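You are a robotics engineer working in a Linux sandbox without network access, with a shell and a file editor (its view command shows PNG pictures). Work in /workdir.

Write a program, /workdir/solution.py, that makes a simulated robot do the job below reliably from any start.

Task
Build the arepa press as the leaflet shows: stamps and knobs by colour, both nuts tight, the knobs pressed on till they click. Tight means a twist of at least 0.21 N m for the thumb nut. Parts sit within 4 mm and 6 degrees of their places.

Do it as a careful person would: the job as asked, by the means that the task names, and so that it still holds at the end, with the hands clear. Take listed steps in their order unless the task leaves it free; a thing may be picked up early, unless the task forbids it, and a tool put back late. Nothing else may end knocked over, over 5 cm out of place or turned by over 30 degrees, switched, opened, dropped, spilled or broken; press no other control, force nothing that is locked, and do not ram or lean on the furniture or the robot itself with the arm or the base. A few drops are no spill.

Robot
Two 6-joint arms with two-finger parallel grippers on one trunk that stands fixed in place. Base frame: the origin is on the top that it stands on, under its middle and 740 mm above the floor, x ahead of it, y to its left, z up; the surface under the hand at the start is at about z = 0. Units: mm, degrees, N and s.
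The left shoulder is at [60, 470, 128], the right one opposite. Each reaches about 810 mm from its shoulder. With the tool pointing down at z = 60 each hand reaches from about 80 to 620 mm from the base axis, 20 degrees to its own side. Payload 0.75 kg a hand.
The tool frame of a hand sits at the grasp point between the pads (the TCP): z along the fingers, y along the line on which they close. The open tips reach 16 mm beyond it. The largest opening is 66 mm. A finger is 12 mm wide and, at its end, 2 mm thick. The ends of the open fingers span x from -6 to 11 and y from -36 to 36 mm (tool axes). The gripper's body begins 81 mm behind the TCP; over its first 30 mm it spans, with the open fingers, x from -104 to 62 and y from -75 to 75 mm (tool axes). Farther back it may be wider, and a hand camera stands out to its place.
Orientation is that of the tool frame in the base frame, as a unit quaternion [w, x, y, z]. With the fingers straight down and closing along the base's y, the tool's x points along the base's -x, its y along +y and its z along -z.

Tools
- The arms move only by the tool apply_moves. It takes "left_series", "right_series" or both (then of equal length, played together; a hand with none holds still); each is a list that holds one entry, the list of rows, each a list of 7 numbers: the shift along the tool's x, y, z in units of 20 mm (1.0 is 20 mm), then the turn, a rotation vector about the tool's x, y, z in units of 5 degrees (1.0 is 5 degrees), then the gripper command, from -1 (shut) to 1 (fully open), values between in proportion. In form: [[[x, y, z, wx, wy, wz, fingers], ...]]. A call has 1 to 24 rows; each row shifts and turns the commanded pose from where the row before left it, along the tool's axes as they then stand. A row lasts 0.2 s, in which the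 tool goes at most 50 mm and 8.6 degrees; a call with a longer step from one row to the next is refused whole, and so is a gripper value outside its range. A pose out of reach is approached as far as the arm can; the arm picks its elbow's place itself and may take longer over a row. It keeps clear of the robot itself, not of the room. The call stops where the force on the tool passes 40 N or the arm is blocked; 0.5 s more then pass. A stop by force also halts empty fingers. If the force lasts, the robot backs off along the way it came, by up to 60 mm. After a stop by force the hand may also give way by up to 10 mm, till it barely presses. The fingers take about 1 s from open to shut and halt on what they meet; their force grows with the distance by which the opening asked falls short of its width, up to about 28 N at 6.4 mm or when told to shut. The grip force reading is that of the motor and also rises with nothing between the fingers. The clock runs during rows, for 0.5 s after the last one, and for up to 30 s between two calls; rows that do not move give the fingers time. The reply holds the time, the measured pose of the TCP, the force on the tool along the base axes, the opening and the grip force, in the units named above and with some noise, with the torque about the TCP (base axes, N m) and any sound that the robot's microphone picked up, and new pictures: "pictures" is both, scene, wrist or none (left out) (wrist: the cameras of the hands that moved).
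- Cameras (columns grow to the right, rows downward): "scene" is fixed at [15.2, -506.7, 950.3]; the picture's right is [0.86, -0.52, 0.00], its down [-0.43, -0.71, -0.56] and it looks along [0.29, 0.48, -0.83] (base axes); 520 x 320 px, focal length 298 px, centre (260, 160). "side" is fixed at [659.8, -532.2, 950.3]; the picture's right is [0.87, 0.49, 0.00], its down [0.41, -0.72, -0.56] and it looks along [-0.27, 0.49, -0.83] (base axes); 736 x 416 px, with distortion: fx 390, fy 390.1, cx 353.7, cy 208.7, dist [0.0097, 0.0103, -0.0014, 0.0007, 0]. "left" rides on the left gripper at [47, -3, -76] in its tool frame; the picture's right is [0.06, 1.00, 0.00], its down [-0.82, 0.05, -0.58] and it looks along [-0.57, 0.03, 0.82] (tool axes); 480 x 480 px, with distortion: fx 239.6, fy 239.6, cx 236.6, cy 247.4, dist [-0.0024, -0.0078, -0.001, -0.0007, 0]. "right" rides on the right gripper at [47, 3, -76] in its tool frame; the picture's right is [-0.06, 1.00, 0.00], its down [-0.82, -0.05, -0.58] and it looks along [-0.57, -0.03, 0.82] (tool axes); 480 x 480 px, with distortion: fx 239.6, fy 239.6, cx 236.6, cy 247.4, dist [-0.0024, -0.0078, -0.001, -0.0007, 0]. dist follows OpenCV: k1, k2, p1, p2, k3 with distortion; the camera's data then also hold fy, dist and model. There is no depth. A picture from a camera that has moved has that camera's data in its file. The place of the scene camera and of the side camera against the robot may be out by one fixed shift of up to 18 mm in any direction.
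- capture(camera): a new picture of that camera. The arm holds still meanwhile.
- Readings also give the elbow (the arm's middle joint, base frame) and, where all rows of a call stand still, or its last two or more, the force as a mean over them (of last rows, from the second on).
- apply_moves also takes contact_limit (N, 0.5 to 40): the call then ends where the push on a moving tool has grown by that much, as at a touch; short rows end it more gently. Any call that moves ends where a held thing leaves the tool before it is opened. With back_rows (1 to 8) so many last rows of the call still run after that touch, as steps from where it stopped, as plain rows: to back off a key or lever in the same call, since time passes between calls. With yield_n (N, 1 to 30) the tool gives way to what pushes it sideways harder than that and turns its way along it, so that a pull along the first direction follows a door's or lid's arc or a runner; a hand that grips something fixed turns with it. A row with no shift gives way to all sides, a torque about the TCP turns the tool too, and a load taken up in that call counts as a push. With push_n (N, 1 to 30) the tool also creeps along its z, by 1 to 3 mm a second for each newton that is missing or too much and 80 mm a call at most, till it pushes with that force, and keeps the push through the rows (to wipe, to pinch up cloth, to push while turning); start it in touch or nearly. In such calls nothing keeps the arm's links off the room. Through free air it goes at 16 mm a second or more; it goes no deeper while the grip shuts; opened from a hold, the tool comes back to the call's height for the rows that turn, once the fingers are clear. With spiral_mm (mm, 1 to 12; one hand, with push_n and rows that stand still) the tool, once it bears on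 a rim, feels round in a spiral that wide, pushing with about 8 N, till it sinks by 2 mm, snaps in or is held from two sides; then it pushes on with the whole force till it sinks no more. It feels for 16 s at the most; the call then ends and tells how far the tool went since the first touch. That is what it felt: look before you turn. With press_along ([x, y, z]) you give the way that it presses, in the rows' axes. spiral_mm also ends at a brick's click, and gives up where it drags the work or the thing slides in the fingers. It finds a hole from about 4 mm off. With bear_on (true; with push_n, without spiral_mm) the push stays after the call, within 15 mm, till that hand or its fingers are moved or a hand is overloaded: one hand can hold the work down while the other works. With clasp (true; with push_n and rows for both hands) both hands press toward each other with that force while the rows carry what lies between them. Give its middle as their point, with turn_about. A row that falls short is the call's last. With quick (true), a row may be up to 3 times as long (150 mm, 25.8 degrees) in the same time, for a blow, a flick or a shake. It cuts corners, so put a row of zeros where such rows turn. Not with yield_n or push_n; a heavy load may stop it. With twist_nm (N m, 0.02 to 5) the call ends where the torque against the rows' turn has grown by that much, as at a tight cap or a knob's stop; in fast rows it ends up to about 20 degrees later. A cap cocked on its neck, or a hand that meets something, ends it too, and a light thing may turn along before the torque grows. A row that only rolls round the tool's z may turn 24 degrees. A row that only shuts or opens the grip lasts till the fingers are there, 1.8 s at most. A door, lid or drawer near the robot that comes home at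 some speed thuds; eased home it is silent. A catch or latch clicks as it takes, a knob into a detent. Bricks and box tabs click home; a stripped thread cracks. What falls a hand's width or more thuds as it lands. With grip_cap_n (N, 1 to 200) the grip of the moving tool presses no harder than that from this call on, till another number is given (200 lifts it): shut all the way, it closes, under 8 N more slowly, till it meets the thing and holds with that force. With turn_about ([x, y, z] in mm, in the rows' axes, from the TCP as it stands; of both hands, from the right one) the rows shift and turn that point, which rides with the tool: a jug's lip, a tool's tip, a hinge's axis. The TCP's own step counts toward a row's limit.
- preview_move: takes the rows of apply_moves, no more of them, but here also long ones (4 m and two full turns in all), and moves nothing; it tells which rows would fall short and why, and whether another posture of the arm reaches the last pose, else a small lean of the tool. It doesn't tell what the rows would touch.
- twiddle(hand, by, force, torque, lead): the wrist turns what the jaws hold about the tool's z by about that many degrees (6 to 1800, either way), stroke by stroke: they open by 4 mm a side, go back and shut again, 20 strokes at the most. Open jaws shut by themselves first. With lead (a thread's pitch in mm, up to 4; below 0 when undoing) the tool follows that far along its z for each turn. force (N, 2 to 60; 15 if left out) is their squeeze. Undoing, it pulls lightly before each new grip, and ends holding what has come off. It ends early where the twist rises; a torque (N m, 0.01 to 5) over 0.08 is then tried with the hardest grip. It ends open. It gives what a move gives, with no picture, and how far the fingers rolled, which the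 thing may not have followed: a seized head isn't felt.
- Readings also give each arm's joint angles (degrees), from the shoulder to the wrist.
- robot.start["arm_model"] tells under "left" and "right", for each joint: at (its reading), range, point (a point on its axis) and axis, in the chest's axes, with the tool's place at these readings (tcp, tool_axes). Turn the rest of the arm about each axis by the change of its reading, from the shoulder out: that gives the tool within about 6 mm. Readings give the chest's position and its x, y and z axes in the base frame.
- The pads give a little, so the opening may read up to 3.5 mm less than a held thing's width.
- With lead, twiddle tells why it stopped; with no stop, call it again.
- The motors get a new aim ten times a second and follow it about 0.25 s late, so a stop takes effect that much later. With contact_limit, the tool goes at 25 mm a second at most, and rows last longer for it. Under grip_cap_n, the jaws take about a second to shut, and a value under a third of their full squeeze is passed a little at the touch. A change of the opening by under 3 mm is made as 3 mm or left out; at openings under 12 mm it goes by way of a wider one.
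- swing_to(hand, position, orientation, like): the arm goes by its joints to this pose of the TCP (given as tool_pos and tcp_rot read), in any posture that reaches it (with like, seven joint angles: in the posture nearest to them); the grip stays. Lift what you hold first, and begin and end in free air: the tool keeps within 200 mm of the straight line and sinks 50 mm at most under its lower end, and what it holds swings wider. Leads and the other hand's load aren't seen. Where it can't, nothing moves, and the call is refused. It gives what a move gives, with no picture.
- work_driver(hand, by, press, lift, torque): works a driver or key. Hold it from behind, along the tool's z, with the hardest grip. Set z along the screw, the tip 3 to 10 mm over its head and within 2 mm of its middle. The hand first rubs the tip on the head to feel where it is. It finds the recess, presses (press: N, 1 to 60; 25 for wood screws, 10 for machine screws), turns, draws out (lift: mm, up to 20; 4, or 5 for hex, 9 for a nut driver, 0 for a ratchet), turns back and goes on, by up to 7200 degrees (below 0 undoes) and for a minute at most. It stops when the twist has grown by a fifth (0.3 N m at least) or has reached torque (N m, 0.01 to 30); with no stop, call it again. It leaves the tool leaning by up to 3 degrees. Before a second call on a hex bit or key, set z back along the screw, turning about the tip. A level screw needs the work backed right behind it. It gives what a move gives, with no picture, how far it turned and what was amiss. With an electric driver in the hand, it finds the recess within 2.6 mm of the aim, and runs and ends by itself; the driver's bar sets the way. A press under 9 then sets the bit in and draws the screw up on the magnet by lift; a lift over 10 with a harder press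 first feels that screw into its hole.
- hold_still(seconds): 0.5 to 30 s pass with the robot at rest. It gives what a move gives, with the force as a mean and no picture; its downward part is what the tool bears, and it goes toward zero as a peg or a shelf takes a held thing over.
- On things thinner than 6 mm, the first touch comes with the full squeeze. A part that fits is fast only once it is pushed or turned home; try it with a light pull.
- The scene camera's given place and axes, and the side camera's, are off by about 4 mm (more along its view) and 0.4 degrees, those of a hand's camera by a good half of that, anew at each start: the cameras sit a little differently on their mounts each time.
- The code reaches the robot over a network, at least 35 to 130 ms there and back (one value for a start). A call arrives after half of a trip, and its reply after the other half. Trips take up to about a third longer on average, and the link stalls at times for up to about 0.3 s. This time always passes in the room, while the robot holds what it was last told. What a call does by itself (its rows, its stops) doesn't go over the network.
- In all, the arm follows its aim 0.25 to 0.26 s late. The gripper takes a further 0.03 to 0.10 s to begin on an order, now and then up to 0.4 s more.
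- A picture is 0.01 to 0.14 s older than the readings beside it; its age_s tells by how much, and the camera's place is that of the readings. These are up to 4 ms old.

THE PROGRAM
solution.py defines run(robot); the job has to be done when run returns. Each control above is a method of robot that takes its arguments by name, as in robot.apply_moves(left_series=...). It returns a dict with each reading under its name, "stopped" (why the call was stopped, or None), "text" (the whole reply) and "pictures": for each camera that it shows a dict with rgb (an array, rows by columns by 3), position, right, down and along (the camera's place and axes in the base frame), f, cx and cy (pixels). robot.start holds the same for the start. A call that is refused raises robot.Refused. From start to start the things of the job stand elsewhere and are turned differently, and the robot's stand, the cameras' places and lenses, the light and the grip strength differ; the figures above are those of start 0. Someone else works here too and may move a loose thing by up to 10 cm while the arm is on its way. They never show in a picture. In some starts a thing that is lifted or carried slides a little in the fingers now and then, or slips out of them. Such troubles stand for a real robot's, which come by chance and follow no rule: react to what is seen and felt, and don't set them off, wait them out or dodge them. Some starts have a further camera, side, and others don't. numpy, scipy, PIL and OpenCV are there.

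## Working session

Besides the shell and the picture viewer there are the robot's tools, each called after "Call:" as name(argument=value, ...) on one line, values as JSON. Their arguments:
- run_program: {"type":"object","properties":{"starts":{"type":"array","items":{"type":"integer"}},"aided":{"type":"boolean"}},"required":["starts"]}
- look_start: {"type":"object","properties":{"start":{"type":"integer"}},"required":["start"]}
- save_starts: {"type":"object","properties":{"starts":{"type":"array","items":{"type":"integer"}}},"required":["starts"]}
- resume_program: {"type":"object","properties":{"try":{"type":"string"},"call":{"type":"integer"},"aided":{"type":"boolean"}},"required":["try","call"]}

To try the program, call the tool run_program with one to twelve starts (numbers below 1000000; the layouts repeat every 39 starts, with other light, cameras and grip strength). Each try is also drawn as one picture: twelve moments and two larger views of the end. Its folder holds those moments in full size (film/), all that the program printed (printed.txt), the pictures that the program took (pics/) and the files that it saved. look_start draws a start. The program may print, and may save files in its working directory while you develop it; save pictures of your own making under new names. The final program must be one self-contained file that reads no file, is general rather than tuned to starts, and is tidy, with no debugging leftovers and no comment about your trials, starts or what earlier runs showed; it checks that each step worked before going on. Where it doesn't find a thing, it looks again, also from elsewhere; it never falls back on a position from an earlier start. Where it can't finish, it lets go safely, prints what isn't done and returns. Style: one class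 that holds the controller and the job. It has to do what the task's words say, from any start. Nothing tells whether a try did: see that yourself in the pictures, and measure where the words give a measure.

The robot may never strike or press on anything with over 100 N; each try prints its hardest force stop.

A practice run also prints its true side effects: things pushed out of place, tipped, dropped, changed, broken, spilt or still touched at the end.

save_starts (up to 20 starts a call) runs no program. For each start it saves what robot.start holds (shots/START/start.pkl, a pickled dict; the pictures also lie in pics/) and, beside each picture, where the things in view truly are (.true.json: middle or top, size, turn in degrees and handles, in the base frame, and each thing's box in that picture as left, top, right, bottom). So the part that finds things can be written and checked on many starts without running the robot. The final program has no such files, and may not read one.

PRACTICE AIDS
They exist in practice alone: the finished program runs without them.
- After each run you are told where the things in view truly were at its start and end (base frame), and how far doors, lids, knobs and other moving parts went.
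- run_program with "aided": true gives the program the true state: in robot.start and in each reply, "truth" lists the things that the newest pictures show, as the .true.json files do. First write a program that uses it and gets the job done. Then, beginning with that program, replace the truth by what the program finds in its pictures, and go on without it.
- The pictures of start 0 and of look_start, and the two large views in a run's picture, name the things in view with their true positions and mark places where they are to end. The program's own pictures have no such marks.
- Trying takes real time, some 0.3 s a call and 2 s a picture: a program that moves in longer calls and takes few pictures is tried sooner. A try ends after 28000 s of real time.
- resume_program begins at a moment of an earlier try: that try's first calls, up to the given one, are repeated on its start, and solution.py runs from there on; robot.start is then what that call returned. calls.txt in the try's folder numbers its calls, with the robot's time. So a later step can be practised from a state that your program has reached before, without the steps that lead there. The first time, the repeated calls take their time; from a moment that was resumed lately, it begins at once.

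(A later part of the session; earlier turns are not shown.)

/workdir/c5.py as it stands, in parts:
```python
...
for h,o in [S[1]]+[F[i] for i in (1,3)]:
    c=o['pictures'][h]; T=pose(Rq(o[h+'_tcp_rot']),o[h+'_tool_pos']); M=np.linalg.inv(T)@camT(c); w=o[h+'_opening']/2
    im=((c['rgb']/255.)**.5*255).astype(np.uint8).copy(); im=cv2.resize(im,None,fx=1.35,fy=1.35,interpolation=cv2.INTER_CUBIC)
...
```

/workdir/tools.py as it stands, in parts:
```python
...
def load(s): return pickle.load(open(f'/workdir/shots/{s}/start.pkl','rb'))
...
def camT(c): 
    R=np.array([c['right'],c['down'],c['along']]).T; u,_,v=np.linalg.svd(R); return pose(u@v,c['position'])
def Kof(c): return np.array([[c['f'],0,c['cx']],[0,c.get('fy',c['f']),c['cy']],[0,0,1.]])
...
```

View /workdir/tmp/a.png

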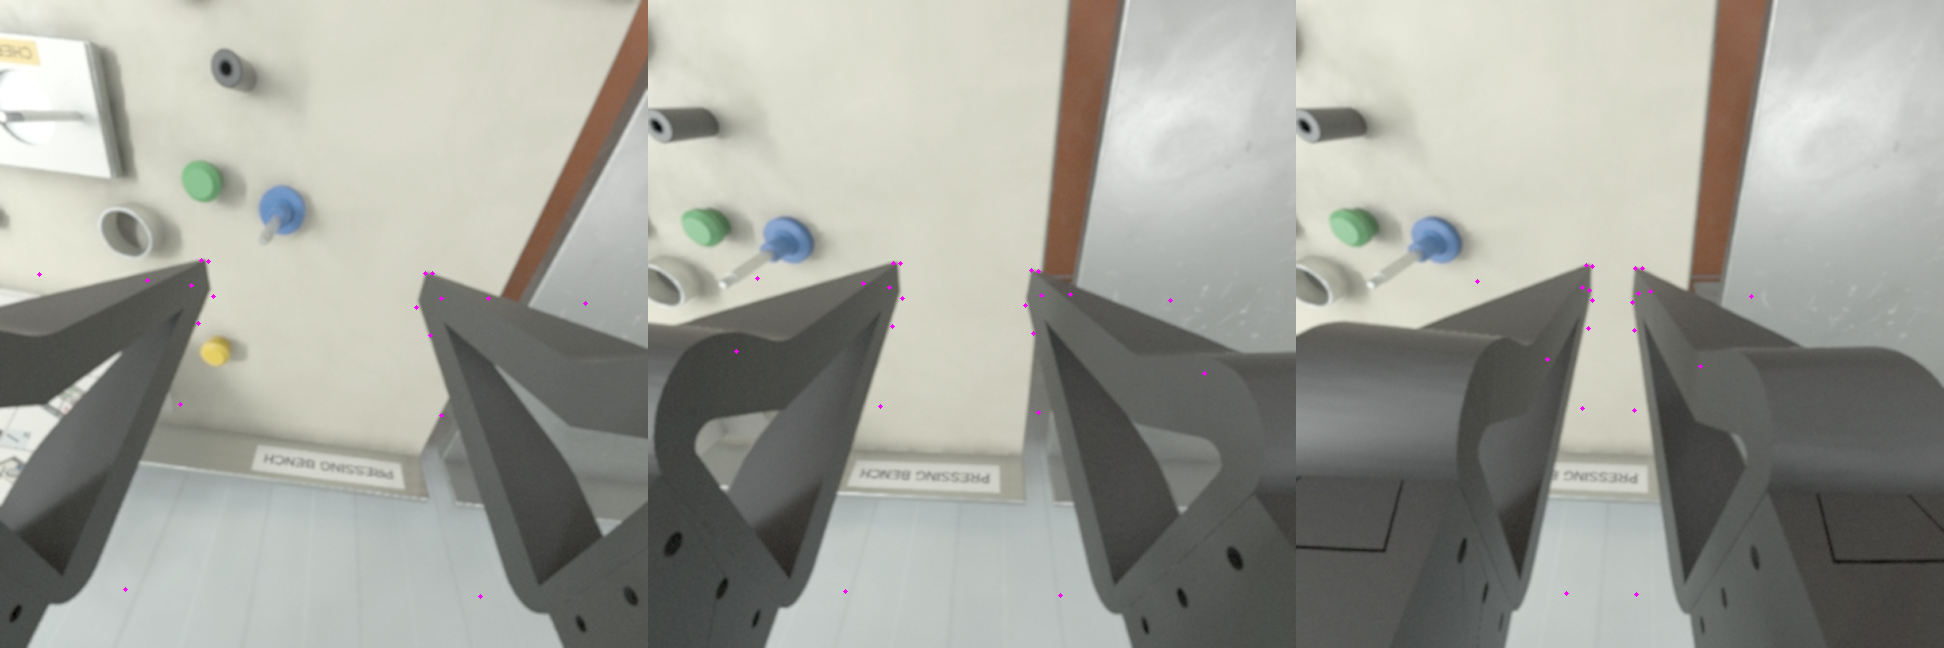

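```bash
mkdir -p /workdir/src; cd /workdir; cat > src/a_geom.py <<'E'
"""Builds the arepa press: rings, stamps, sleeves, bridge, thumb nuts and knobs, in the leaflet's order.

Both hands first survey the bench. The bed, whose shape is known, serves as the target that calibrates
each arm. Every part is then found again from close by, picked, measured in the fingers together with
the bed, fitted, and checked by eye. Lengths are in mm, angles in radians unless a name says otherwise.
"""
import itertools
from math import acos, atan2, cos, degrees, hypot, pi, radians, sin
from types import SimpleNamespace

import cv2
import numpy as np
from scipy.optimize import least_squares
from scipy.spatial.transform import Rotation

# ---------------------------------------------------------------- geometry

UP = np.array([0.0, 0.0, 1.0])
norm = np.linalg.norm
inv = np.linalg.inv


def rot(vector):
    return cv2.Rodrigues(np.asarray(vector, float))[0]


def rotvec(R):
    return Rotation.from_matrix(R).as_rotvec()


def rot_x(a):
    return np.array([[1, 0, 0], [0, cos(a), -sin(a)], [0, sin(a), cos(a)]])


def rot_y(a):
    return np.array([[cos(a), 0, sin(a)], [0, 1, 0], [-sin(a), 0, cos(a)]])


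def rot_z(a):
    return np.array([[cos(a), -sin(a), 0], [sin(a), cos(a), 0], [0, 0, 1]])


def pose(position=(0, 0, 0), R=None):
    T = np.eye(4)
    T[:3, 3] = position
    if R is not None:
        T[:3, :3] = R
    return T


def carry(T, points):
    return np.asarray(points, float) @ T[:3, :3].T + T[:3, 3]


def raised(T, height):
    return pose(UP * height) @ T


def nudged(T, step, pivot):
    """T shifted by step[:3] and turned by step[3:] about the pivot."""
    R = rot(step[3:])
    return pose(pivot + step[:3] - R @ pivot, R) @ T


def step_between(A, B, pivot):
    """The step for which nudged(A, step, pivot) is B."""
    D = B @ inv(A)
    return np.r_[carry(D, pivot) - pivot, rotvec(D[:3, :3])]


def tilt_deg(T):
    return degrees(acos(min(1.0, T[2, 2])))


def heading(T):
    return atan2(T[1, 0], T[0, 0])


def pointing_down(yaw_deg, lean_deg=0.0):
    """Tool axes with the fingers down, leaning toward the yaw direction, and the camera behind them."""
    return rot_z(radians(yaw_deg)) @ rot_y(radians(-lean_deg)) @ np.diag([-1.0, 1.0, -1.0])


# ---------------------------------------------------------------- arms

JOINTS = [0, 1, 3, 4, 5, 6]
FLANGE = np.array([[0.0, 0, 1], [0, 1, 0], [-1, 0, 0]])
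# Expected size of an arm's errors: joint offsets, base shift, tool shift, tool turn, sag of three joints.
ERROR_SIZE = np.r_[np.radians([2.5] * 6), [6.0] * 3, [3.0] * 3, np.radians([0.6] * 2), np.radians([0.5] * 3)]


def make_arm(model, chest):
    """Links and joint conventions of an arm, with angles that are zero when it points straight ahead."""
    points = np.array(model["point"])[JOINTS] + chest
    tcp = np.array(model["tcp"]) + chest
    links = norm(np.diff([points[1], points[2], points[4], tcp], axis=0), axis=1)
    arm = SimpleNamespace(shoulder=points[1], links=links, error=np.zeros(len(ERROR_SIZE)))
    angles = inverse(arm, pose(tcp, np.array(model["tool_axes"]).T))
    arm.sign = np.sign((chain(arm, angles)[2] * np.array(model["axis"])[JOINTS]).sum(1))
    arm.zero = np.radians(np.array(model["at"])[JOINTS]) - arm.sign * angles
    limits = (np.radians(np.array(model["range"])[JOINTS]) - arm.zero[:, None]) * arm.sign[:, None]
    arm.low, arm.high = limits.min(1), limits.max(1)
    return arm


def chain(arm, a):
    """The tool's pose at the joint angles a, and a point and the direction of each joint's axis."""
    base = rot_z(a[0])
    upper, fore = base @ rot_y(a[1]), base @ rot_y(a[1] + a[2])
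    hand = fore @ rot_x(a[3]) @ rot_y(a[4])
    elbow = arm.shoulder + upper[:, 0] * arm.links[0]
    wrist = elbow + fore[:, 0] * arm.links[1]
    tool = pose(wrist + hand[:, 0] * arm.links[2], hand @ rot_x(a[5]) @ FLANGE)
    points = np.array([arm.shoulder, arm.shoulder, elbow, wrist, wrist, wrist])
    return tool, points, np.array([UP, base[:, 1], base[:, 1], fore[:, 0], hand[:, 1], hand[:, 0]])


def forward(arm, a):
    return chain(arm, a)[0]


def jacobian(arm, a):
    tool, points, axes = chain(arm, a)
    return np.vstack([np.cross(axes, tool[:3, 3] - points).T, axes.T])


def inverse(arm, T):
    """Joint angles (elbow up) for a tool pose, or None beyond the arm's reach."""
    upper, fore, hand = arm.links
    wrist = T[:3, 3] - T[:3, 2] * hand - arm.shoulder
    bend = (wrist @ wrist - upper ** 2 - fore ** 2) / (2 * upper * fore)
    if abs(bend) >= 1:
        return None
    azimuth, bend = atan2(wrist[1], wrist[0]), acos(bend)
    lift = -atan2(wrist[2], hypot(wrist[0], wrist[1])) - atan2(fore * sin(bend), upper + fore * cos(bend))
    M = (rot_z(azimuth) @ rot_y(lift + bend)).T @ T[:3, :3] @ FLANGE.T
    pitch = acos(min(1.0, max(-1.0, M[0, 0])))
    return np.array([azimuth, lift, bend, atan2(M[1, 0], -M[2, 0]), pitch, atan2(M[0, 1], M[0, 2])])


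def joint_error(error, a):
    """What the true joint angles have over their readings: offsets, and sag under the links' weight."""
    upper, fore = cos(a[1]), cos(a[1] + a[2])
    return error[:6] + np.array([0, error[14] * (upper + fore), error[15] * fore, 0, error[16] * cos(a[1] + a[2] + a[4]), 0])


def tool_error(error):
    return pose(error[9:12], rot([error[12], error[13], 0]))


def true_pose(arm, a, error=None):
    """Where the tool truly is when the joints read a."""
    error = arm.error if error is None else error
    return pose(error[6:9]) @ forward(arm, a + joint_error(error, a)) @ tool_error(error)


def readings_for(arm, T):
    """The joint readings at which the tool truly is at T, or None."""
    a = inverse(arm, pose(-arm.error[6:9]) @ T @ inv(tool_error(arm.error)))
    return None if a is None else a - joint_error(arm.error, a - joint_error(arm.error, a))


def read_pose(reply, hand):
    w, x, y, z = reply[hand + "_tcp_rot"]
    return pose(reply[hand + "_tool_pos"], Rotation.from_quat([x, y, z, w]).as_matrix())


def read_joints(arm, reply, hand):
    """The joint readings, refined by the finer reading of the tool's position."""
    a = (np.radians(np.array(reply[hand + "_joint angles"])[JOINTS]) - arm.zero) * arm.sign
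    tool, weight = forward(arm, a), np.array([1 / 0.12] * 3 + [1 / 0.0012] * 3)
    miss = step_between(tool, read_pose(reply, hand), tool[:3, 3])
    system = np.vstack([jacobian(arm, a) * weight[:, None], np.eye(6) / 0.001])
    return a + np.linalg.lstsq(system, np.r_[miss * weight, np.zeros(6)], rcond=None)[0]

E
cat > src/b_view.py <<'E'

# ---------------------------------------------------------------- pictures

COLOURS = ("yellow", "red", "green", "blue")


def make_view(picture, tool_read):
    """A hand camera's picture with its lens, its given mount on the tool and its feature maps."""
    u, _, vt = np.linalg.svd(np.array([picture["right"], picture["down"], picture["along"]]).T)
    rgb = cv2.GaussianBlur(picture["rgb"].astype(np.float32), (0, 0), 0.7)
    rgb *= 160 / max(float(np.percentile(rgb[:190:4, ::4, 1], 65)), 20.0)
    return SimpleNamespace(
        rgb=rgb, maps={}, mount=inv(tool_read) @ pose(picture["position"], u @ vt),
        focal=np.array([picture["f"], picture.get("fy", picture["f"])]),
        centre=np.array([picture["cx"], picture["cy"]]), dist=np.array(picture.get("dist", np.zeros(5)), float),
        free=np.ones(rgb.shape[:2], np.uint8))


def feature(view, name):
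    """A map that is high on things of the named look; a clear edge in it is a step of about 0.3."""
    if name not in view.maps:
        r, g, b = cv2.split(view.rgb)
        top = np.maximum(np.maximum(r, g), b) + 15
        view.maps[name] = {
            "yellow": lambda: (np.minimum(r * 0.8, g) - b - np.maximum(0, 0.6 * r - g)) / top,
            "red": lambda: (r - np.maximum(1.6 * g - 0.6 * b, b)) / top,
            "green": lambda: (g - np.maximum(r, b)) / top * 1.3,
            "blue": lambda: (b - np.maximum(r, g * 0.9)) / top,
            "steel": lambda: (b - r) / top * 2,
            "light": lambda: g / 160,
            "dark": lambda: -g / 160,
        }[name]()
    return view.maps[name]


def distort(view, x, y):
    k1, k2, p1, p2, k3 = view.dist
    r2 = np.minimum(x * x + y * y, 3.0)
    gain = 1 + r2 * (k1 + r2 * (k2 + r2 * k3))
    return np.stack([x * gain + 2 * p1 * x * y + p2 * (r2 + 2 * x * x),
                     y * gain + p1 * (r2 + 2 * y * y) + 2 * p2 * x * y], -1)


def project(view, points):
    X = (np.asarray(points, float) - view.camera[:3, 3]) @ view.camera[:3, :3]
    depth = np.maximum(X[..., 2], 2.0)
    return distort(view, X[..., 0] / depth, X[..., 1] / depth) * view.focal + view.centre


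def lift_pixel(view, pixel, height):
    """The point at this height that a pixel shows; None if the pixel looks too level or upward."""
    seen = (np.asarray(pixel, float) - view.centre) / view.focal
    ray = view.camera[:3, :3] @ np.r_[2 * seen - distort(view, *seen), 1.0]
    if ray[2] > -0.25 * norm(ray):
        return None
    return view.camera[:3, 3] + ray * (height - view.camera[2, 3]) / ray[2]


def sample(image, uv, interpolation=cv2.INTER_LINEAR, border=cv2.BORDER_REPLICATE):
    uv = np.asarray(uv, np.float32)
    grid = uv.reshape(-1, uv.shape[-2] if uv.ndim > 2 else 1, 2)
    values = cv2.remap(image, grid, None, interpolation, borderMode=border)
    return values.reshape(uv.shape[:-1] + image.shape[2:])


def visible(mask, uv):
    return sample(mask, uv, cv2.INTER_NEAREST, cv2.BORDER_CONSTANT) > 0


def cover(mask, view, points, margin=3):
    """Clears the mask where a convex body with these corners stands in the picture."""
    hull = cv2.convexHull(np.clip(project(view, points), -3000, 3000).round().astype(np.int32))
    cv2.fillConvexPoly(mask, hull, 0)
    if margin:
        cv2.polylines(mask, [hull], True, 0, 2 * margin)


# ---------------------------------------------------------------- fitting shapes to edges

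def circle(centre, radius, count=24):
    """Points and directions of a level circle, with its inside on the left."""
    a = np.arange(count) * 2 * pi / count
    return (np.stack([np.cos(a), np.sin(a), 0 * a], 1) * radius + centre,
            np.stack([-np.sin(a), np.cos(a), 0 * a], 1))


def segment(start, end, spacing):
    start, end = np.array(start, float), np.array(end, float)
    count = max(2, int(norm(end - start) / spacing))
    along = (np.arange(count)[:, None] + 0.5) / count
    return start + (end - start) * along, np.tile((end - start) / norm(end - start), (count, 1))


def rectangle(x0, x1, y0, y1, z, spacing):
    corners = [(x0, y0, z), (x1, y0, z), (x1, y1, z), (x0, y1, z)]
    sides = [segment(corners[i], corners[(i + 1) % 4], spacing) for i in range(4)]
    return np.vstack([side[0] for side in sides]), np.vstack([side[1] for side in sides])


def silhouette(view, T, corners, spacing=3.0):
    """Points and directions along the outline of a convex body, as this view sees it at the pose T."""
    uv = project(view, carry(T, corners)).astype(np.float32)
    order = cv2.convexHull(uv, clockwise=True, returnPoints=False).ravel()
    order = np.r_[order, order[0]]
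    run = np.r_[0, np.cumsum(norm(np.diff(uv[order], axis=0), axis=1))]
    at = np.linspace(0, run[-1], int(np.clip(run[-1] / spacing, 24, 90)), endpoint=False)
    points = np.stack([np.interp(at, run, corners[order, k]) for k in range(3)], 1)
    directions = np.roll(points, -1, 0) - np.roll(points, 1, 0)
    return points, directions / np.maximum(norm(directions, axis=1), 1e-6)[:, None]


def edge_response(view, look, uv, normal, offsets, width):
    """How strongly an edge of this look shows at each offset (px) along each point's outward normal."""
    side = np.stack([-normal[:, 1], normal[:, 0]], 1)

    def profile(image, shift):
        at = uv[:, None] + normal[:, None] * (offsets + shift)[..., None]
        return sum(sample(image, at + k * side[:, None]) for k in (-1, 0, 1)) / 3

    if look == "rim":
        steel, light = feature(view, "steel"), feature(view, "light")
        gap = np.maximum(1.6, 1.9 * width)[:, None]
        ridge = [profile(image, 0) - (profile(image, -gap) + profile(image, gap)) / 2 for image in (steel, light)]
        return ridge[0] * 1.5
    if look == "any":
        return norm(profile(view.rgb, -0.8) - profile(view.rgb, 0.8), axis=-1) / 200
    return profile(feature(view, look), -0.8) - profile(feature(view, look), 0.8)


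def model_points(view, T, edges, mask):
    """The points of a list of (look, points, directions) that can be seen, with their picture normals."""
    for look, points, directions in edges:
        world = carry(T, points)
        uv = project(view, world)
        along = project(view, world + directions @ T[:3, :3].T * 0.2) - uv
        normal = np.stack([-along[:, 1], along[:, 0]], 1) / np.maximum(norm(along, axis=1), 1e-6)[:, None]
        seen = visible(mask, uv)
        if seen.any():
            scale = view.focal[0] / norm(world[seen] - view.camera[:3, 3], axis=1)
            yield look, points[seen], uv[seen], normal[seen], scale


def match_edges(view, T, edges, mask, reach):
    """For each model point in view: the point, the nearest clear edge within reach px, its normal and strength."""
    offsets = np.arange(-reach - 0.5, reach + 0.51, 0.5)
    found = []
    for look, points, uv, normal, scale in model_points(view, T, edges, mask):
        response = edge_response(view, look, uv, normal, offsets[None], scale)
        inner = response[:, 1:-1]
        peaks = np.where((inner >= response[:, :-2]) & (inner >= response[:, 2:]), inner, 0)
        best = (np.sqrt(np.maximum(peaks, 0)) * (1 - 0.5 * (offsets[1:-1] / reach) ** 2)).argmax(1)
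        rows = np.arange(len(best))
        before, peak, after = (response[rows, best + k] for k in range(3))
        fine = np.clip(0.5 * (before - after) / np.minimum(before - 2 * peak + after, -1e-9), -1, 1)
        found.append((points, uv + normal * (offsets[best + 1] + 0.5 * fine)[:, None], normal, peaks[rows, best]))
    return [np.concatenate(column) for column in zip(*found)]


def fit_pose(view, guess, model, spread, pivot=None, reaches=(5, 3, 2, 1.5), mask=None, start=None):
    """Moves a model from its guessed pose till its edges lie on those of the picture.

    model(view, T) gives the edges; spread is the guess's uncertainty (shift, and turn about the pivot).
    The result holds the pose, how many points were in view, the share of them that found their edge,
    and the information that the picture gave about the step."""
    pivot = guess[:3, 3] if pivot is None else pivot
    mask = view.free if mask is None else mask
    step = np.zeros(6) if start is None else step_between(guess, start, pivot)
    fit = SimpleNamespace(pose=guess, count=0, support=0.0, information=np.zeros((6, 6)))
    for reach in reaches:
        T = nudged(guess, step, pivot)
        matches = match_edges(view, T, model(view, T), mask, reach)
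        if not matches or len(matches[0]) < 10:
            return fit
        points, edge, normal, strength = matches
        trust = np.clip(strength / 0.05 - 0.5, 0, 1) / (0.5 + 0.15 * reach) ** 2
        for _ in range(4):
            world = carry(nudged(guess, step, pivot), points)
            uv = project(view, world)
            miss = ((uv - edge) * normal).sum(1)
            slope = np.stack([((project(view, world + axis * 0.05) - uv) * normal).sum(1) for axis in np.eye(3)], 1) / 0.05
            J = np.hstack([slope, np.cross(world - pivot - step[:3], slope)])
            weight = trust / (1 + (miss / (0.3 * reach)) ** 2) ** 2
            information = J.T @ (J * weight[:, None])
            step = step - np.linalg.solve(information + np.diag(spread ** -2.0), J.T @ (weight * miss) + step / spread ** 2)
    hits = (abs(miss) < 0.9) & (strength > 0.04)
    return SimpleNamespace(pose=nudged(guess, step, pivot), count=len(hits), support=hits.mean(), information=information)


def spread_of(shift, turn_deg):
    return np.r_[np.broadcast_to(shift, 3), np.radians(np.broadcast_to(turn_deg, 3))].astype(float)

E
cat > dv.py <<'E'
"offline helpers"
import pickle, sys, time, glob
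from PIL import Image
for f in sorted(glob.glob('/workdir/src/[a-f]_*.py')): exec(compile(open(f).read(),f,'exec'))
np.set_printoptions(suppress=True,precision=2,linewidth=200)
def sheet(ims, cols, fn='tmp/a.png', scale=1):
    h=max(i.shape[0] for i in ims); w=max(i.shape[1] for i in ims); cols=min(cols,len(ims))
    S=np.zeros(((len(ims)+cols-1)//cols*h,cols*w,3),np.uint8)
    for k,i in enumerate(ims): S[k//cols*h:k//cols*h+i.shape[0],k%cols*w:k%cols*w+i.shape[1]]=np.clip(i,0,255)
    if scale!=1: S=cv2.resize(S,None,fx=scale,fy=scale,interpolation=cv2.INTER_CUBIC if scale>1 else cv2.INTER_AREA)
    Image.fromarray(S).save(fn)
def draw(view,T,edges,k=1,im=None,col=(255,0,255),mask=None):
    if im is None: im=cv2.resize(np.clip(view.rgb,0,255).astype(np.uint8),None,fx=k,fy=k,interpolation=cv2.INTER_CUBIC)
    for look,p,uv,n,s in model_points(view,T,edges,view.free if mask is None else mask):
        for u in ((uv+.5)*k-.5): cv2.circle(im,(int(round(u[0])),int(round(u[1]))),0 if k<2 else 1,col,-1)
    return im
E
cat > c6.py <<'E'
from dv import *
# fit the finger's three outline edges over all starts and openings
V=[]
for s in range(12):
    st,L=pickle.load(open(f'runs/007_start{s}/log.pkl','rb'))
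    for h in('left','right'):
        W=[o for hh,T,tag,o in L if hh==h and tag=='survey'][0:2]+[o for hh,T,tag,o in L if hh==h and tag=='fingers'][:4]
        for o in W:
            v=make_view(o['pictures'][h],read_pose(o,h)); v.camera=v.mount; v.w=o[h+'_opening']/2; v.id=(s,h); feature(v,'dark'); v.rgb=None; V.append(v)
def model(g,w):
    E=[]
    A=np.array([g[0],g[1]+1.5,g[2]]);B=np.array([g[0]+g[3],g[1]+g[4],g[2]-25]); C=np.array([g[0],g[1],g[2]]);D=np.array([g[5],g[1]+g[8],g[6]]);F=np.array([g[5]-g[7],g[1]+g[9],g[6]-40])
    for sg in(1,-1):
        m=lambda p:(p+[0,w,0])*[1,sg,1]
        for a,b in((B,A),(C,D),(D,F)):
            if sg>0: a,b=b,a
            p,d=segment(m(a),m(b),1); k=np.linspace(0,len(p)-1,12).round().astype(int)[1:-1] if len(p)>11 else np.arange(10); t=np.linspace(.15,.85,10)[:,None]
            E.append(('dark',m(a)+(m(b)-m(a))*t,-d[:1].repeat(10,0)))
    return E
g=np.array([6,0,16,3,10,-6,16,14,0,0.]); ids=sorted({v.id for v in V}); off={i:np.zeros(6) for i in ids}; sp=spread_of(2,.25); Z=np.zeros(3)
for reach in(9,6,4,3,2,2):
    M=[]
    for v in V:
        T=nudged(np.eye(4),off[v.id],v.mount[:3,3]); p,e,n,sx=match_edges(v,T,model(g,v.w),v.free,reach); M.append((e,n,sx>.1))
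    def res(x):
        out=[]
        for v,(e,n,ok) in zip(V,M):
            i=ids.index(v.id); T=nudged(np.eye(4),x[10+6*i:16+6*i]*sp,v.mount[:3,3]); P=np.vstack([q[1] for q in model(x[:10],v.w)])
            out.append(((project(v,carry(T,P))-e)*n).sum(1)*ok)
        return np.concatenate(out)
    x=np.r_[g,np.concatenate([off[i]/sp for i in ids])]
    for it in range(2):
        r=res(x); J=np.zeros((len(r),len(x)))
        for k in range(10): d=x.copy(); d[k]+=.01; J[:,k]=(res(d)-r)/.01
        for k in range(6):
            d=x.copy(); d[10+k::6]+=.01; c=(res(d)-r)/.01
            for j,v in enumerate(V): J[j*60:j*60+60,10+6*ids.index(v.id)+k]=c[j*60:j*60+60]
        w=1/(1+(r/(.3*reach))**2)**2/4; P=np.r_[np.full(10,1e-4),np.ones(len(x)-10)]
        x=x-np.linalg.solve(J.T@(J*w[:,None])+np.diag(P),J.T@(w*r)+P*np.r_[np.zeros(10),x[10:]])
    g=x[:10]; off={i:x[10+6*k:16+6*k]*sp for k,i in enumerate(ids)}; print(reach,g,np.median(abs(r)))
O=np.array([off[i] for i in ids]); print(O[:,:3].std(0),np.degrees(O[:,3:].std(0)))
for i in ids[:8]: print(i,[v for v in V if v.id==i][0].mount[:3,3]-off[i][:3],off[i][:3],np.degrees(off[i][3:]))
E
time python c6.py
```

```text
9 [ 5.87 -0.09 17.48  4.35 12.99 -2.29 15.32 24.36  0.34  4.35] 0.46394091776123614
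6 [ 6.86  0.02 17.33  4.8  12.9  -2.5  16.56 16.29  0.01  4.4 ] 0.2522633842235962
4 [ 7.23  0.06 17.15  4.79 12.96 -2.6  16.92 14.73 -0.06  4.03] 0.1925870365757445
3 [ 7.34  0.06 17.13  4.78 12.96 -2.52 16.99 14.66 -0.06  4.01] 0.17904549998277358
2 [ 7.36  0.06 17.12  4.75 13.04 -2.5  16.99 14.63 -0.07  4.  ] 0.1726550667171703
2 [ 7.37  0.06 17.12  4.74 13.06 -2.48 16.99 14.61 -0.07  3.99] 0.1688181860128387
[1.97 1.42 1.5 ] [0.06 0.03 0.07]
(0, 'left') [ 46.48  -1.03 -74.6 ] [-0.55 -0.69 -1.2 ] [ 0.01 -0.02  0.09]
(0, 'right') [ 46.38   1.56 -75.76] [ 1.41  0.67 -0.28] [-0.01  0.02 -0.08]
(1, 'left') [ 46.2   -2.93 -75.42] [-0.19  0.77 -0.5 ] [ 0.16 -0.03 -0.16]
(1, 'right') [ 46.75   5.1  -74.65] [ 1.   -2.84 -0.89] [ 0.05 -0.01  0.08]
(2, 'left') [ 49.02  -3.08 -79.2 ] [-3.27  1.34  3.41] [ 0.02 -0.03 -0.04]
(2, 'right') [ 45.77   3.41 -73.6 ] [ 1.99 -0.77 -1.97] [ 0.01  0.01 -0.05]
(3, 'left') [ 46.54  -1.36 -74.32] [-0.78 -0.21 -1.78] [ 0.05 -0.02  0.04]
(3, 'right') [ 47.99   3.14 -76.52] [-0.65 -0.71  0.77] [-0.04  0.02  0.05]
real	0m9.878s
user	0m10.887s
sys	0m0.364s
```

```bash
cd /workdir; cat > src/c_shapes.py <<'E'

# ---------------------------------------------------------------- shapes

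PLATE_Z = 21.0
POCKET_X = (-108.0, -36.0, 36.0, 108.0)
POST_X = (-162.0, 162.0)
LABEL_Y = -42.05

BED_EDGES = (
    [(colour, *rectangle(x - 29.75, x + 29.75, LABEL_Y - 8.4, LABEL_Y + 8.4, PLATE_Z, 5)) for colour, x in zip(COLOURS, POCKET_X)]
    + [("any", *circle((x, 0, PLATE_Z), 29.0)) for x in POCKET_X]
    + [("any", *rectangle(-180, 180, -54, 50, PLATE_Z, 7))])


def finger_outline(opening, side):
    """Corners of one finger's outline in the tool frame: outer back, tip (three corners), inner back."""
    corners = np.array([(12.1, 13.1, -7.9), (7.4, 1.6, 17.1), (7.4, 0, 17.1), (-2.5, 0, 17), (-17.1, 4, -23)])
    return (corners + (0, opening / 2, 0)) * (1, side, 1)


def finger_edges(opening):
    edges = []
    for side in (1, -1):
        corners = finger_outline(opening, side)
        for i in (0, 2, 3):
            points, directions = segment(corners[i], corners[i + 1], norm(corners[i] - corners[i + 1]) / 14.5)
            edges.append(("dark", points[2:-2], directions[2:-2] * side))
    return edges


def hide_fingers(view, tool, opening):
    for side in (1, -1):
        corners = finger_outline(opening, side)
        back = np.array([(14, 120, -25), (-42, 120, -75), (-36, 9, -75)]) + (0, opening / 2, 0)
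        cover(view.free, view, carry(tool, np.vstack([corners, back * (1, side, 1)])))


# ---------------------------------------------------------------- finding things

def blobs(view, mask, least=25):
    """Centre (px) and pixel mask of each patch of the mask that lies clear of the fingers."""
    count, labels, stats, centres = cv2.connectedComponentsWithStats(mask.astype(np.uint8) & view.free)
    return [(centres[i], labels == i) for i in range(1, count) if least < stats[i, cv2.CC_STAT_AREA] < 30000]


def find_labels(view):
    """The bed's rough pose in this view, from three or four labels in a row, or None."""
    spots = []
    for index, colour in enumerate(COLOURS):
        mask = cv2.morphologyEx((feature(view, colour) > 0.2).astype(np.uint8), cv2.MORPH_CLOSE, np.ones((5, 5)))
        points = [lift_pixel(view, centre, PLATE_Z) for centre, _ in blobs(view, mask, 80)]
        spots.append([(index, point) for point in points if point is not None])
    best, best_cost = None, 12.0
    for size in (4, 3):
        for row in itertools.chain(*(itertools.product(*spots[i:i + size]) for i in range(5 - size))):
            x = np.array([POCKET_X[index] for index, _ in row])
            points = np.array([point for _, point in row])
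            along, middle = np.polyfit(x, points, 1)
            cost = norm(points - middle - np.outer(x, along), axis=1).max() + 30 * abs(norm(along) - 1)
            if cost < best_cost:
                R = rot_z(atan2(along[1], along[0]))
                best, best_cost = (pose(middle - R @ (0, LABEL_Y, PLATE_Z), R), x, project(view, points)), cost
        if best:
            break
    if not best:
        return None
    guess, x, pixels = best
    centres, pivot, spread = [(at, LABEL_Y, PLATE_Z) for at in x], view.camera[:3, 3], spread_of(10, 3)

    def misses(step):
        return np.r_[(project(view, carry(nudged(guess, step * spread, pivot), centres)) - pixels).ravel() / 2, step]

    return nudged(guess, least_squares(misses, np.zeros(6), loss="soft_l1").x * spread, pivot)


def fit_bed(view, guess, spread, reaches, mask=None):
    """The bed as this view has it, or None. The fit is kept with the view, for calibration."""
    fit = fit_pose(view, guess, lambda *_: BED_EDGES, spread, view.camera[:3, 3], reaches, mask)
    view.bed_fit = fit
    if fit.count * fit.support < 50 or fit.support < 0.6:
        return None
    noise = np.diag(spread_of(0.6, 0.15) ** 2)
    weight = inv(inv(fit.information / 4 + np.diag(spread_of(100, 30) ** -2.0)) + noise)
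    view.fix = SimpleNamespace(hand=view.hand, joints=view.joints, mount=view.mount, root=np.linalg.cholesky(weight).T,
                               camera_in_bed=inv(fit.pose) @ view.camera)
    return fit.pose


def calibrate(arms, fixes):
    """Sets the errors of both arms so that all their sights of the bed agree; returns the bed's pose."""
    count = len(ERROR_SIZE)

    def unpack(x):
        errors = {hand: x[3 + i * count:3 + (i + 1) * count] * ERROR_SIZE for i, hand in enumerate(arms)}
        return pose((x[0], x[1], 0), rot_z(x[2] / 200)), errors

    def misses(x):
        bed, errors = unpack(x)
        out = [x[3:]]
        for fix in fixes:
            camera = true_pose(arms[fix.hand], fix.joints, errors[fix.hand]) @ fix.mount
            out.append(fix.root @ step_between(bed @ fix.camera_in_bed, camera, camera[:3, 3]))
        return np.concatenate(out)

    beds = [true_pose(arms[fix.hand], fix.joints) @ fix.mount @ inv(fix.camera_in_bed) for fix in fixes]
    middle = np.median(beds, axis=0)
    start = np.r_[middle[:2, 3], heading(middle) * 200, np.concatenate([arm.error / ERROR_SIZE for arm in arms.values()])]
    result = least_squares(misses, start, loss="cauchy", f_scale=3.0, max_nfev=15, ftol=1e-3)
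    bed, errors = unpack(result.x)
    for hand, arm in arms.items():
        arm.error = errors[hand]
    arm.misses = result.fun[2 * count:].reshape(-1, 6)
    return bed

E
cat >> dv.py <<'E'
def mount_shift(st,h):
    v=make_view(st['pictures'][h],read_pose(st,h)); v.camera=v.mount
    f=fit_pose(v,np.eye(4),lambda *_:finger_edges(st[h+'_opening']),spread_of(2.5,.01),v.mount[:3,3],(14,9,6,4,2))
    return inv(f.pose),f.support
def view_of(S,o,h):
    v=make_view(o['pictures'][h],read_pose(o,h)); v.mount=S.shift[h]@v.mount; v.hand=h; v.joints=read_joints(S.arms[h],o,h)
    v.tool=true_pose(S.arms[h],v.joints); v.camera=v.tool@v.mount; v.opening=o[h+'_opening']; hide_fingers(v,v.tool,v.opening); v.fix=None; return v
def setup(st,L,verbose=False):
    S=SimpleNamespace(arms={h:make_arm(st['arm_model'][h],np.array([0,0,128.])) for h in('left','right')},shift={},st=st,L=L)
    for h in S.arms:
        S.shift[h],sup=mount_shift(st,h)
        if verbose: print('mount',S.shift[h][:3,3],round(sup,2),end=' ')
    S.V=V=[view_of(S,o,h) for h,T,tag,o in L if tag=='survey']
    for v in V:
        g=find_labels(v)
        if g is not None: fit_bed(v,g,spread_of(10,3),(7,6,5,3,2,1.5))
    n0=sum(v.fix is not None for v in V)
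    for it in range(2):
        S.bed=calibrate(S.arms,[v.fix for v in V if v.fix])
        for v in V: v.tool=true_pose(S.arms[v.hand],v.joints); v.camera=v.tool@v.mount
        if it==0:
            for v in V: v.fix=None; fit_bed(v,S.bed,spread_of(3,.6),(6,4,3,2,1.5))
    if verbose: print(n0,' '.join(f'{v.bed_fit.count}:{v.bed_fit.support*100:.0f}' for v in V))
    return S
E
cat > c7.py <<'E'
from dv import *
for s in range(12):
    st,L=pickle.load(open(f'runs/007_start{s}/log.pkl','rb')); t=time.time()
    S=setup(st,L,True); tr=st['truth'][0]; B=pose(tr['centre'],rot_z(radians(tr['yaw'])))@pose((0,2,-52))
    print(s,S.bed[:2,3]-B[:2,3],round(degrees(heading(S.bed))-tr['yaw'],2),'rms',S.arms['right'].misses.std(0),round(time.time()-t,1))
    pickle.dump((S.shift,{h:a.error for h,a in S.arms.items()},S.bed),open(f'tmp/cal{s}.pkl','wb'))
    if s<2:
        for h,a in S.arms.items(): print(h,a.error/ERROR_SIZE)
E
python c7.py
```

```text
mount [0.9  0.94 1.17] 1.0 mount [-1.21 -0.68  0.17] 1.0 10 24:96 188:96 28:100 0:0 196:99 312:98 333:98 338:98 299:98 25:96 131:87 17:24 0:0 157:96 268:90 327:93 326:99 283:100
0 [1.28 4.3 ] 0.94 rms [0.31 0.21 0.23 0.16 0.39 0.29] 1.3
left [-0.05  0.02  0.08  0.79  0.19  0.13 -0.02 -0.11  0.31  0.38  0.11 -0.23 -0.11 -0.42  0.28  0.03  0.04]
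right [-0.09 -0.02 -0.1   0.91 -0.59  0.69  0.02  0.11 -0.17  0.26 -0.11 -0.53  0.02 -0.07 -0.29 -0.02  0.24]
mount [ 0.22 -0.95  0.74] 0.98 mount [-0.73  3.05  1.29] 0.98 8 34:97 172:91 49:90 0:0 170:94 330:93 317:94 338:96 272:92 15:100 91:81 18:100 0:0 95:87 300:90 328:92 324:96 313:96
1 [4.24 4.29] 0.5 rms [0.22 0.26 0.29 0.23 0.31 0.27] 1.3
left [-0.43  0.    0.12  1.73 -0.37  0.48 -0.01 -0.25  0.15  0.24  0.09 -0.34 -0.49  0.    0.03  0.04  0.23]
right [ 0.42  0.17 -0.18 -0.7  -0.75  0.53  0.01  0.25 -0.04  0.22  0.1  -0.25 -0.08  0.16 -0.44 -0.04  0.17]
mount [ 3.45 -1.28 -3.68] 1.0 mount [-1.83  0.6   1.87] 0.83 8 69:100 196:98 47:89 0:0 205:99 266:97 264:97 324:98 236:99 0:0 59:98 14:100 0:0 37:65 257:97 315:90 230:99 302:99
2 [-3.5   1.54] 0.39 rms [0.19 0.15 0.28 0.23 0.28 0.24] 1.1
mount [0.75 0.53 1.67] 0.97 mount [ 0.58  0.7  -0.77] 0.98 6 81:100 240:94 0:0 0:0 215:88 62:100 237:98 303:90 306:99 26:46 60:22 0:0 0:0 96:38 62:56 338:86 161:50 237:95
3 [ 2.08 -2.83] -0.52 rms [0.14 0.18 0.37 0.24 0.15 0.24] 0.9
mount [ 0.02  0.89 -0.51] 0.98 mount [ 2.75  3.28 -1.76] 0.98 9 147:100 267:99 96:93 0:0 269:100 291:98 226:97 313:98 184:99 0:0 17:94 0:0 0:0 11:100 212:86 327:97 223:100 318:100
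4 [1.91 3.93] 0.44 rms [0.23 0.3  0.33 0.18 0.18 0.17] 1.2
mount [-5.18 -0.88  4.41] 1.0 mount [ 0.06 -2.22  2.8 ] 1.0 9 128:98 215:95 69:86 0:0 232:98 303:92 251:91 327:97 206:89 0:0 55:96 14:100 0:0 41:98 243:100 315:95 221:100 338:99
5 [-0.43 -1.24] -0.45 rms [0.4  0.25 0.38 0.27 0.22 0.17] 1.0
mount [ 1.2   0.22 -1.09] 1.0 mount [-2.68 -1.    2.26] 0.85 10 88:99 204:93 50:98 0:0 202:92 316:96 292:94 314:98 241:96 24:100 145:93 30:90 0:0 136:93 329:95 321:93 316:99 314:100
6 [7.17 0.  ] 0.37 rms [0.19 0.2  0.25 0.16 0.15 0.19] 1.3
mount [ 0.09 -2.55 -0.35] 1.0 mount [-2.93 -1.86 -0.57] 0.73 8 50:98 115:92 33:36 0:0 130:89 301:94 316:98 334:98 273:98 24:92 141:29 40:30 0:0 141:96 319:87 321:90 296:99 317:100
7 [-1.32 -3.94] 0.15 rms [0.16 0.21 0.27 0.22 0.34 0.28] 1.0
mount [ 4.77 -1.12 -1.22] 1.0 mount [-1.6   0.69  1.28] 1.0 7 162:95 256:98 89:98 0:0 253:96 240:99 211:96 316:98 199:97 0:0 34:76 0:0 0:0 40:100 210:89 332:92 213:100 268:100
8 [-3.61 -2.22] 0.06 rms [0.21 0.23 0.24 0.19 0.17 0.14] 0.9
mount [ 2.33 -1.46 -2.7 ] 1.0 mount [-4.36  0.43  1.04] 0.88 9 139:99 220:99 65:89 0:0 219:96 264:98 247:96 306:98 202:99 0:0 23:9 0:0 0:0 23:30 191:42 334:88 224:100 302:64
9 [ 6.67 -2.85] -1.46 rms [0.6  0.75 0.73 0.64 0.42 0.18] 1.1
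mount [-2.06 -0.26  0.3 ] 1.0 mount [-0.05  2.04 -1.09] 0.95 9 90:99 157:100 150:94 0:0 168:96 321:98 269:96 291:98 251:97 23:96 0:0 40:92 0:0 89:99 249:100 283:99 249:100 323:100
10 [-3.29  5.2 ] 0.75 rms [0.23 0.17 0.27 0.19 0.16 0.13] 1.0
mount [ 1.78  0.01 -0.39] 0.92 mount [-1.41 -0.79 -2.67] 0.87 8 76:97 170:94 64:86 0:0 191:96 317:92 264:92 310:98 225:92 0:0 83:29 19:58 0:0 60:28 289:19 308:33 255:35 334:40
11 [  4.51 -11.78] -1.52 rms [0.17 0.33 0.46 0.29 0.2  0.17] 1.1
```

```bash
cd /workdir; cat > c8.py <<'E'
from dv import *
ims=[]
for s in (9,11):
    st,L=pickle.load(open(f'runs/007_start{s}/log.pkl','rb'))
    S=SimpleNamespace(arms={h:make_arm(st['arm_model'][h],np.array([0,0,128.])) for h in('left','right')},shift={})
    for h in S.arms: S.shift[h],sup=mount_shift(st,h)
    V=[view_of(S,o,h) for h,T,tag,o in L if tag=='survey']
    for v in V[14:]:
        g=find_labels(v); im=np.clip(v.rgb,0,255).astype(np.uint8); im[v.free==0]//=2; im[v.free==0]+=30
        if g is not None:
            fit_bed(v,g,spread_of(10,3),(7,6,5,3,2,1.5)); draw(v,g,BED_EDGES,1,im,(0,255,255)); draw(v,v.bed_fit.pose,BED_EDGES,1,im); print(v.bed_fit.count,v.bed_fit.support)
        else: print(None)
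        ims.append(im[:330])
sheet(ims,4)
E
python c8.py
```

```text
None
334 0.8802395209580839
224 0.9955357142857143
289 1.0
275 0.9927272727272727
None
253 0.9960474308300395
None
```

View /workdir/tmp/a.png

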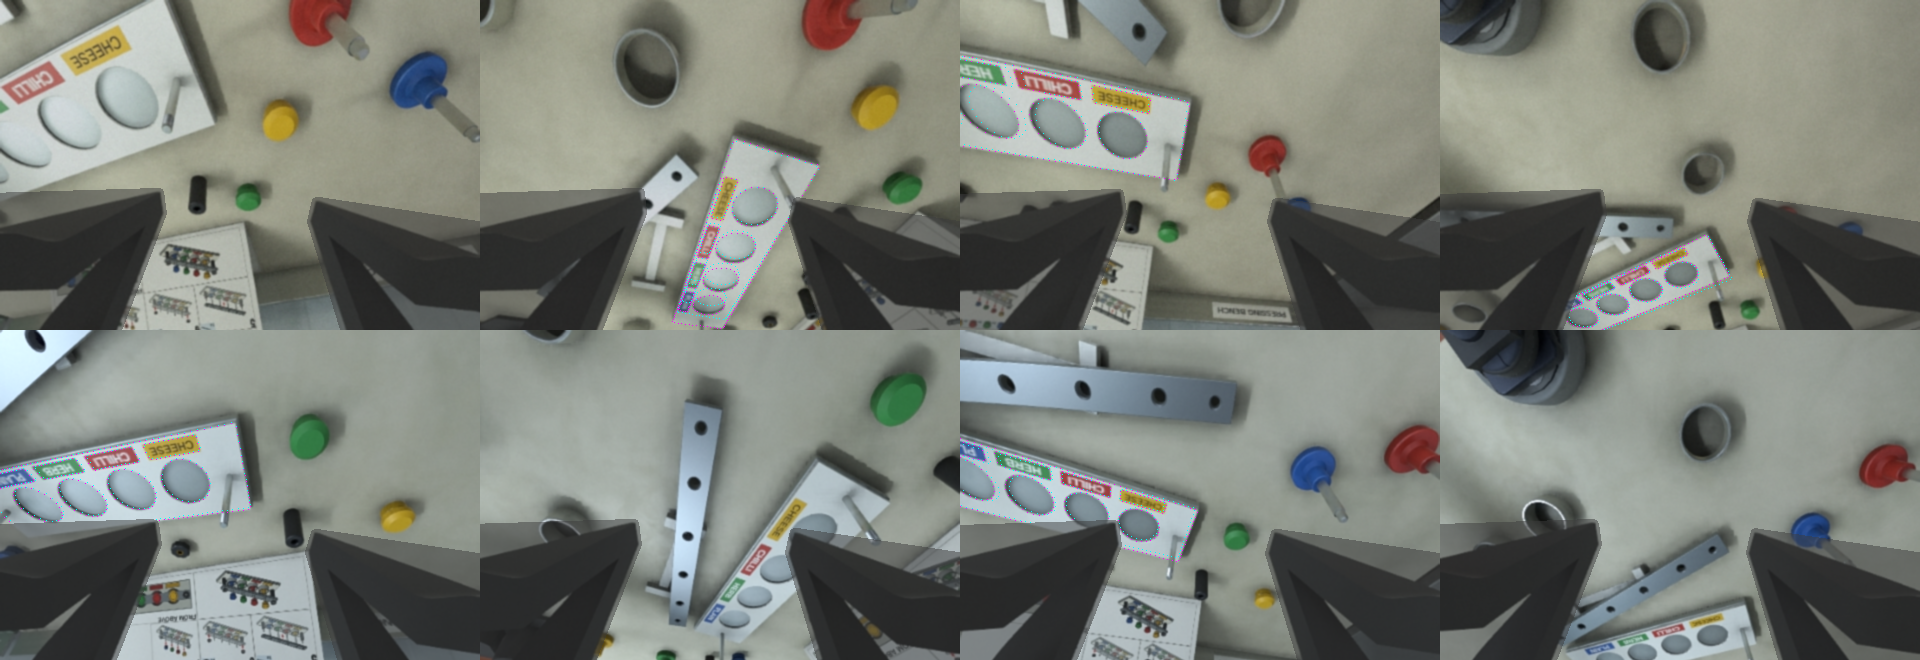

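```bash
cd /workdir; python - <<'E'
import re
p='src/c_shapes.py'; s=open(p).read()
a=s.index("def hide_fingers"); b=s.index("# ---------------------------------------------------------------- finding")
s=s[:a]+'''def hide_fingers(view, tool, opening):
    for side in (1, -1):
        root = (np.array([(19.6, 31.5, -48), (-36, 9, -75), (-42, 120, -75), (14, 120, -27), (14, 25, -27)])
                + (0, opening / 2, 0)) * (1, side, 1)
        cover(view.free, view, carry(tool, np.vstack([finger_outline(opening, side), root[:3]])))
        cover(view.free, view, carry(tool, root))


'''+s[b:]
s=s.replace("blobs(view, mask, 80)","blobs(view, mask, 40)").replace("best, best_cost = None, 12.0","best, best_cost = None, 18.0")
a=s.index("    def misses(x):\n        bed, errors")
s=s[:a]+'''    def misses(x, trust):
        bed, errors = unpack(x)
        out = [x[3:]]
        for fix, weight in zip(fixes, trust):
            camera = true_pose(arms[fix.hand], fix.joints, errors[fix.hand]) @ fix.mount
            out.append(weight * fix.root @ step_between(bed @ fix.camera_in_bed, camera, camera[:3, 3]))
        return np.concatenate(out)

    middle = np.median([true_pose(arms[fix.hand], fix.joints) @ fix.mount @ inv(fix.camera_in_bed) for fix in fixes], axis=0)
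    x = np.r_[middle[:2, 3], heading(middle) * 200, np.concatenate([arm.error / ERROR_SIZE for arm in arms.values()])]
    trust = np.ones(len(fixes))
    for _ in range(3):
        x = least_squares(misses, x, args=(trust,), max_nfev=4).x
        left = misses(x, np.ones(len(fixes)))[2 * count:].reshape(-1, 6)
        trust = 1 / (1 + (left ** 2).sum(1) / 25)
    bed, errors = unpack(x)
    for hand, arm in arms.items():
        arm.error = errors[hand]
    arm.misses = left
    return bed

'''
open(p,'w').write(s)
E
python c7.py | cut -c1-175
```

```text
mount [0.9  0.94 1.17] 1.0 mount [-1.21 -0.68  0.17] 1.0 10 24:96 196:98 28:100 0:0 254:100 312:98 333:98 338:98 299:98 25:96 154:90 20:100 0:0 194:96 268:90 327:93 326:99 287
0 [1.39 4.37] 0.91 rms [0.31 0.22 0.27 0.15 0.37 0.25] 1.4
left [-0.05 -0.01  0.1   0.79  0.18  0.14 -0.02 -0.11  0.31  0.37  0.1  -0.25 -0.13 -0.43  0.34  0.04  0.01]
right [-0.1   0.02 -0.11  0.92 -0.58  0.7   0.02  0.11 -0.13  0.26 -0.11 -0.53  0.02 -0.07 -0.38 -0.03  0.24]
mount [ 0.22 -0.95  0.74] 0.98 mount [-0.73  3.05  1.29] 0.98 9 34:97 198:92 49:90 0:0 218:94 330:94 318:94 338:96 272:92 15:100 118:82 18:100 0:0 114:89 315:90 328:92 324:96 
1 [4.15 4.33] 0.49 rms [0.22 0.25 0.35 0.23 0.3  0.26] 1.4
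left [-0.42  0.01  0.16  1.72 -0.4   0.49 -0.01 -0.26  0.19  0.17  0.11 -0.39 -0.47  0.05 -0.02  0.05  0.24]
right [ 0.42  0.21 -0.18 -0.7  -0.75  0.53  0.01  0.26 -0.03  0.21  0.13 -0.3  -0.07  0.18 -0.57 -0.04  0.2 ]
mount [ 3.45 -1.28 -3.68] 1.0 mount [-1.83  0.6   1.87] 0.83 8 69:100 227:98 47:98 0:0 226:100 267:97 264:97 327:98 247:99 0:0 82:98 15:93 0:0 72:65 257:97 318:91 232:98 302:9
2 [-3.27  1.25] 0.33 rms [0.2  0.14 0.33 0.25 0.28 0.2 ] 1.3
mount [0.75 0.53 1.67] 0.97 mount [ 0.58  0.7  -0.77] 0.98 5 160:98 240:96 0:0 0:0 232:88 62:100 237:98 303:91 314:99 69:75 72:83 0:0 0:0 130:78 69:83 338:72 174:55 247:59
3 [ 2.37 -2.14] -0.61 rms [0.23 0.51 0.44 0.45 0.47 0.21] 1.1
mount [ 0.02  0.89 -0.51] 0.98 mount [ 2.75  3.28 -1.76] 0.98 9 147:100 302:99 97:93 0:0 290:100 291:98 225:97 317:98 216:99 0:0 28:82 0:0 0:0 28:100 237:88 328:97 223:100 318
4 [1.96 4.13] 0.49 rms [0.24 0.3  0.32 0.16 0.16 0.16] 1.3
mount [-5.18 -0.88  4.41] 1.0 mount [ 0.06 -2.22  2.8 ] 1.0 10 128:98 244:95 69:86 0:0 252:98 303:92 252:91 328:97 226:90 0:0 69:97 14:100 0:0 45:96 261:99 317:95 237:100 338:
5 [-0.39 -1.15] -0.44 rms [0.38 0.26 0.37 0.26 0.2  0.17] 1.4
mount [ 1.2   0.22 -1.09] 1.0 mount [-2.68 -1.    2.26] 0.85 9 88:99 231:94 50:98 0:0 233:93 321:95 293:94 320:98 241:96 24:100 169:94 30:93 0:0 182:94 329:95 323:93 318:99 31
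6 [7.09 0.1 ] 0.37 rms [0.19 0.2  0.21 0.17 0.14 0.19] 1.4
mount [ 0.09 -2.55 -0.35] 1.0 mount [-2.93 -1.86 -0.57] 0.73 9 51:98 132:95 36:97 0:0 152:93 309:94 317:97 334:98 273:98 24:92 181:81 38:95 0:0 173:96 337:89 322:90 311:99 317
7 [-1.6  -3.53] 0.23 rms [0.18 0.22 0.21 0.18 0.29 0.32] 1.4
mount [ 4.77 -1.12 -1.22] 1.0 mount [-1.6   0.69  1.28] 1.0 6 162:95 286:98 89:99 0:0 277:96 240:98 212:96 320:98 225:97 0:0 35:77 0:0 0:0 111:99 210:89 332:92 213:99 268:100
8 [-3.75 -1.91] 0.09 rms [0.19 0.24 0.25 0.18 0.21 0.18] 1.2
mount [ 2.33 -1.46 -2.7 ] 1.0 mount [-4.36  0.43  1.04] 0.88 7 139:97 240:100 65:89 0:0 238:98 265:98 248:96 312:98 216:99 0:0 43:77 0:0 0:0 83:99 216:84 334:88 224:100 288:10
9 [-4.76  2.57] 0.42 rms [0.2  0.33 0.42 0.13 0.33 0.14] 1.3
mount [-2.06 -0.26  0.3 ] 1.0 mount [-0.05  2.04 -1.09] 0.95 9 90:99 199:95 150:94 0:0 172:98 324:98 272:96 297:98 251:97 23:96 49:100 40:90 0:0 89:97 272:100 288:99 268:100 3
10 [-3.28  5.3 ] 0.75 rms [0.22 0.18 0.25 0.19 0.19 0.14] 1.3
mount [ 1.78  0.01 -0.39] 0.92 mount [-1.41 -0.79 -2.67] 0.87 8 76:97 195:91 64:88 0:0 204:96 318:92 266:92 317:98 230:91 0:0 102:100 21:100 0:0 65:88 305:99 304:97 262:99 338
11 [-1.17 -5.27] -0.72 rms [0.2  0.26 0.4  0.2  0.18 0.13] 1.4
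```

```bash
cd /workdir; sed -i 's/for s in (9,11):/for s in (3,):/; s/for v in V\[14:\]:/for v in V[5:9]+V[14:]:/' c8.py; python c8.py
```

```text
318 0.20125786163522014
237 0.9831223628691983
303 0.9075907590759076
314 0.9904458598726115
None
338 0.7307692307692307
None
338 0.21005917159763313
```

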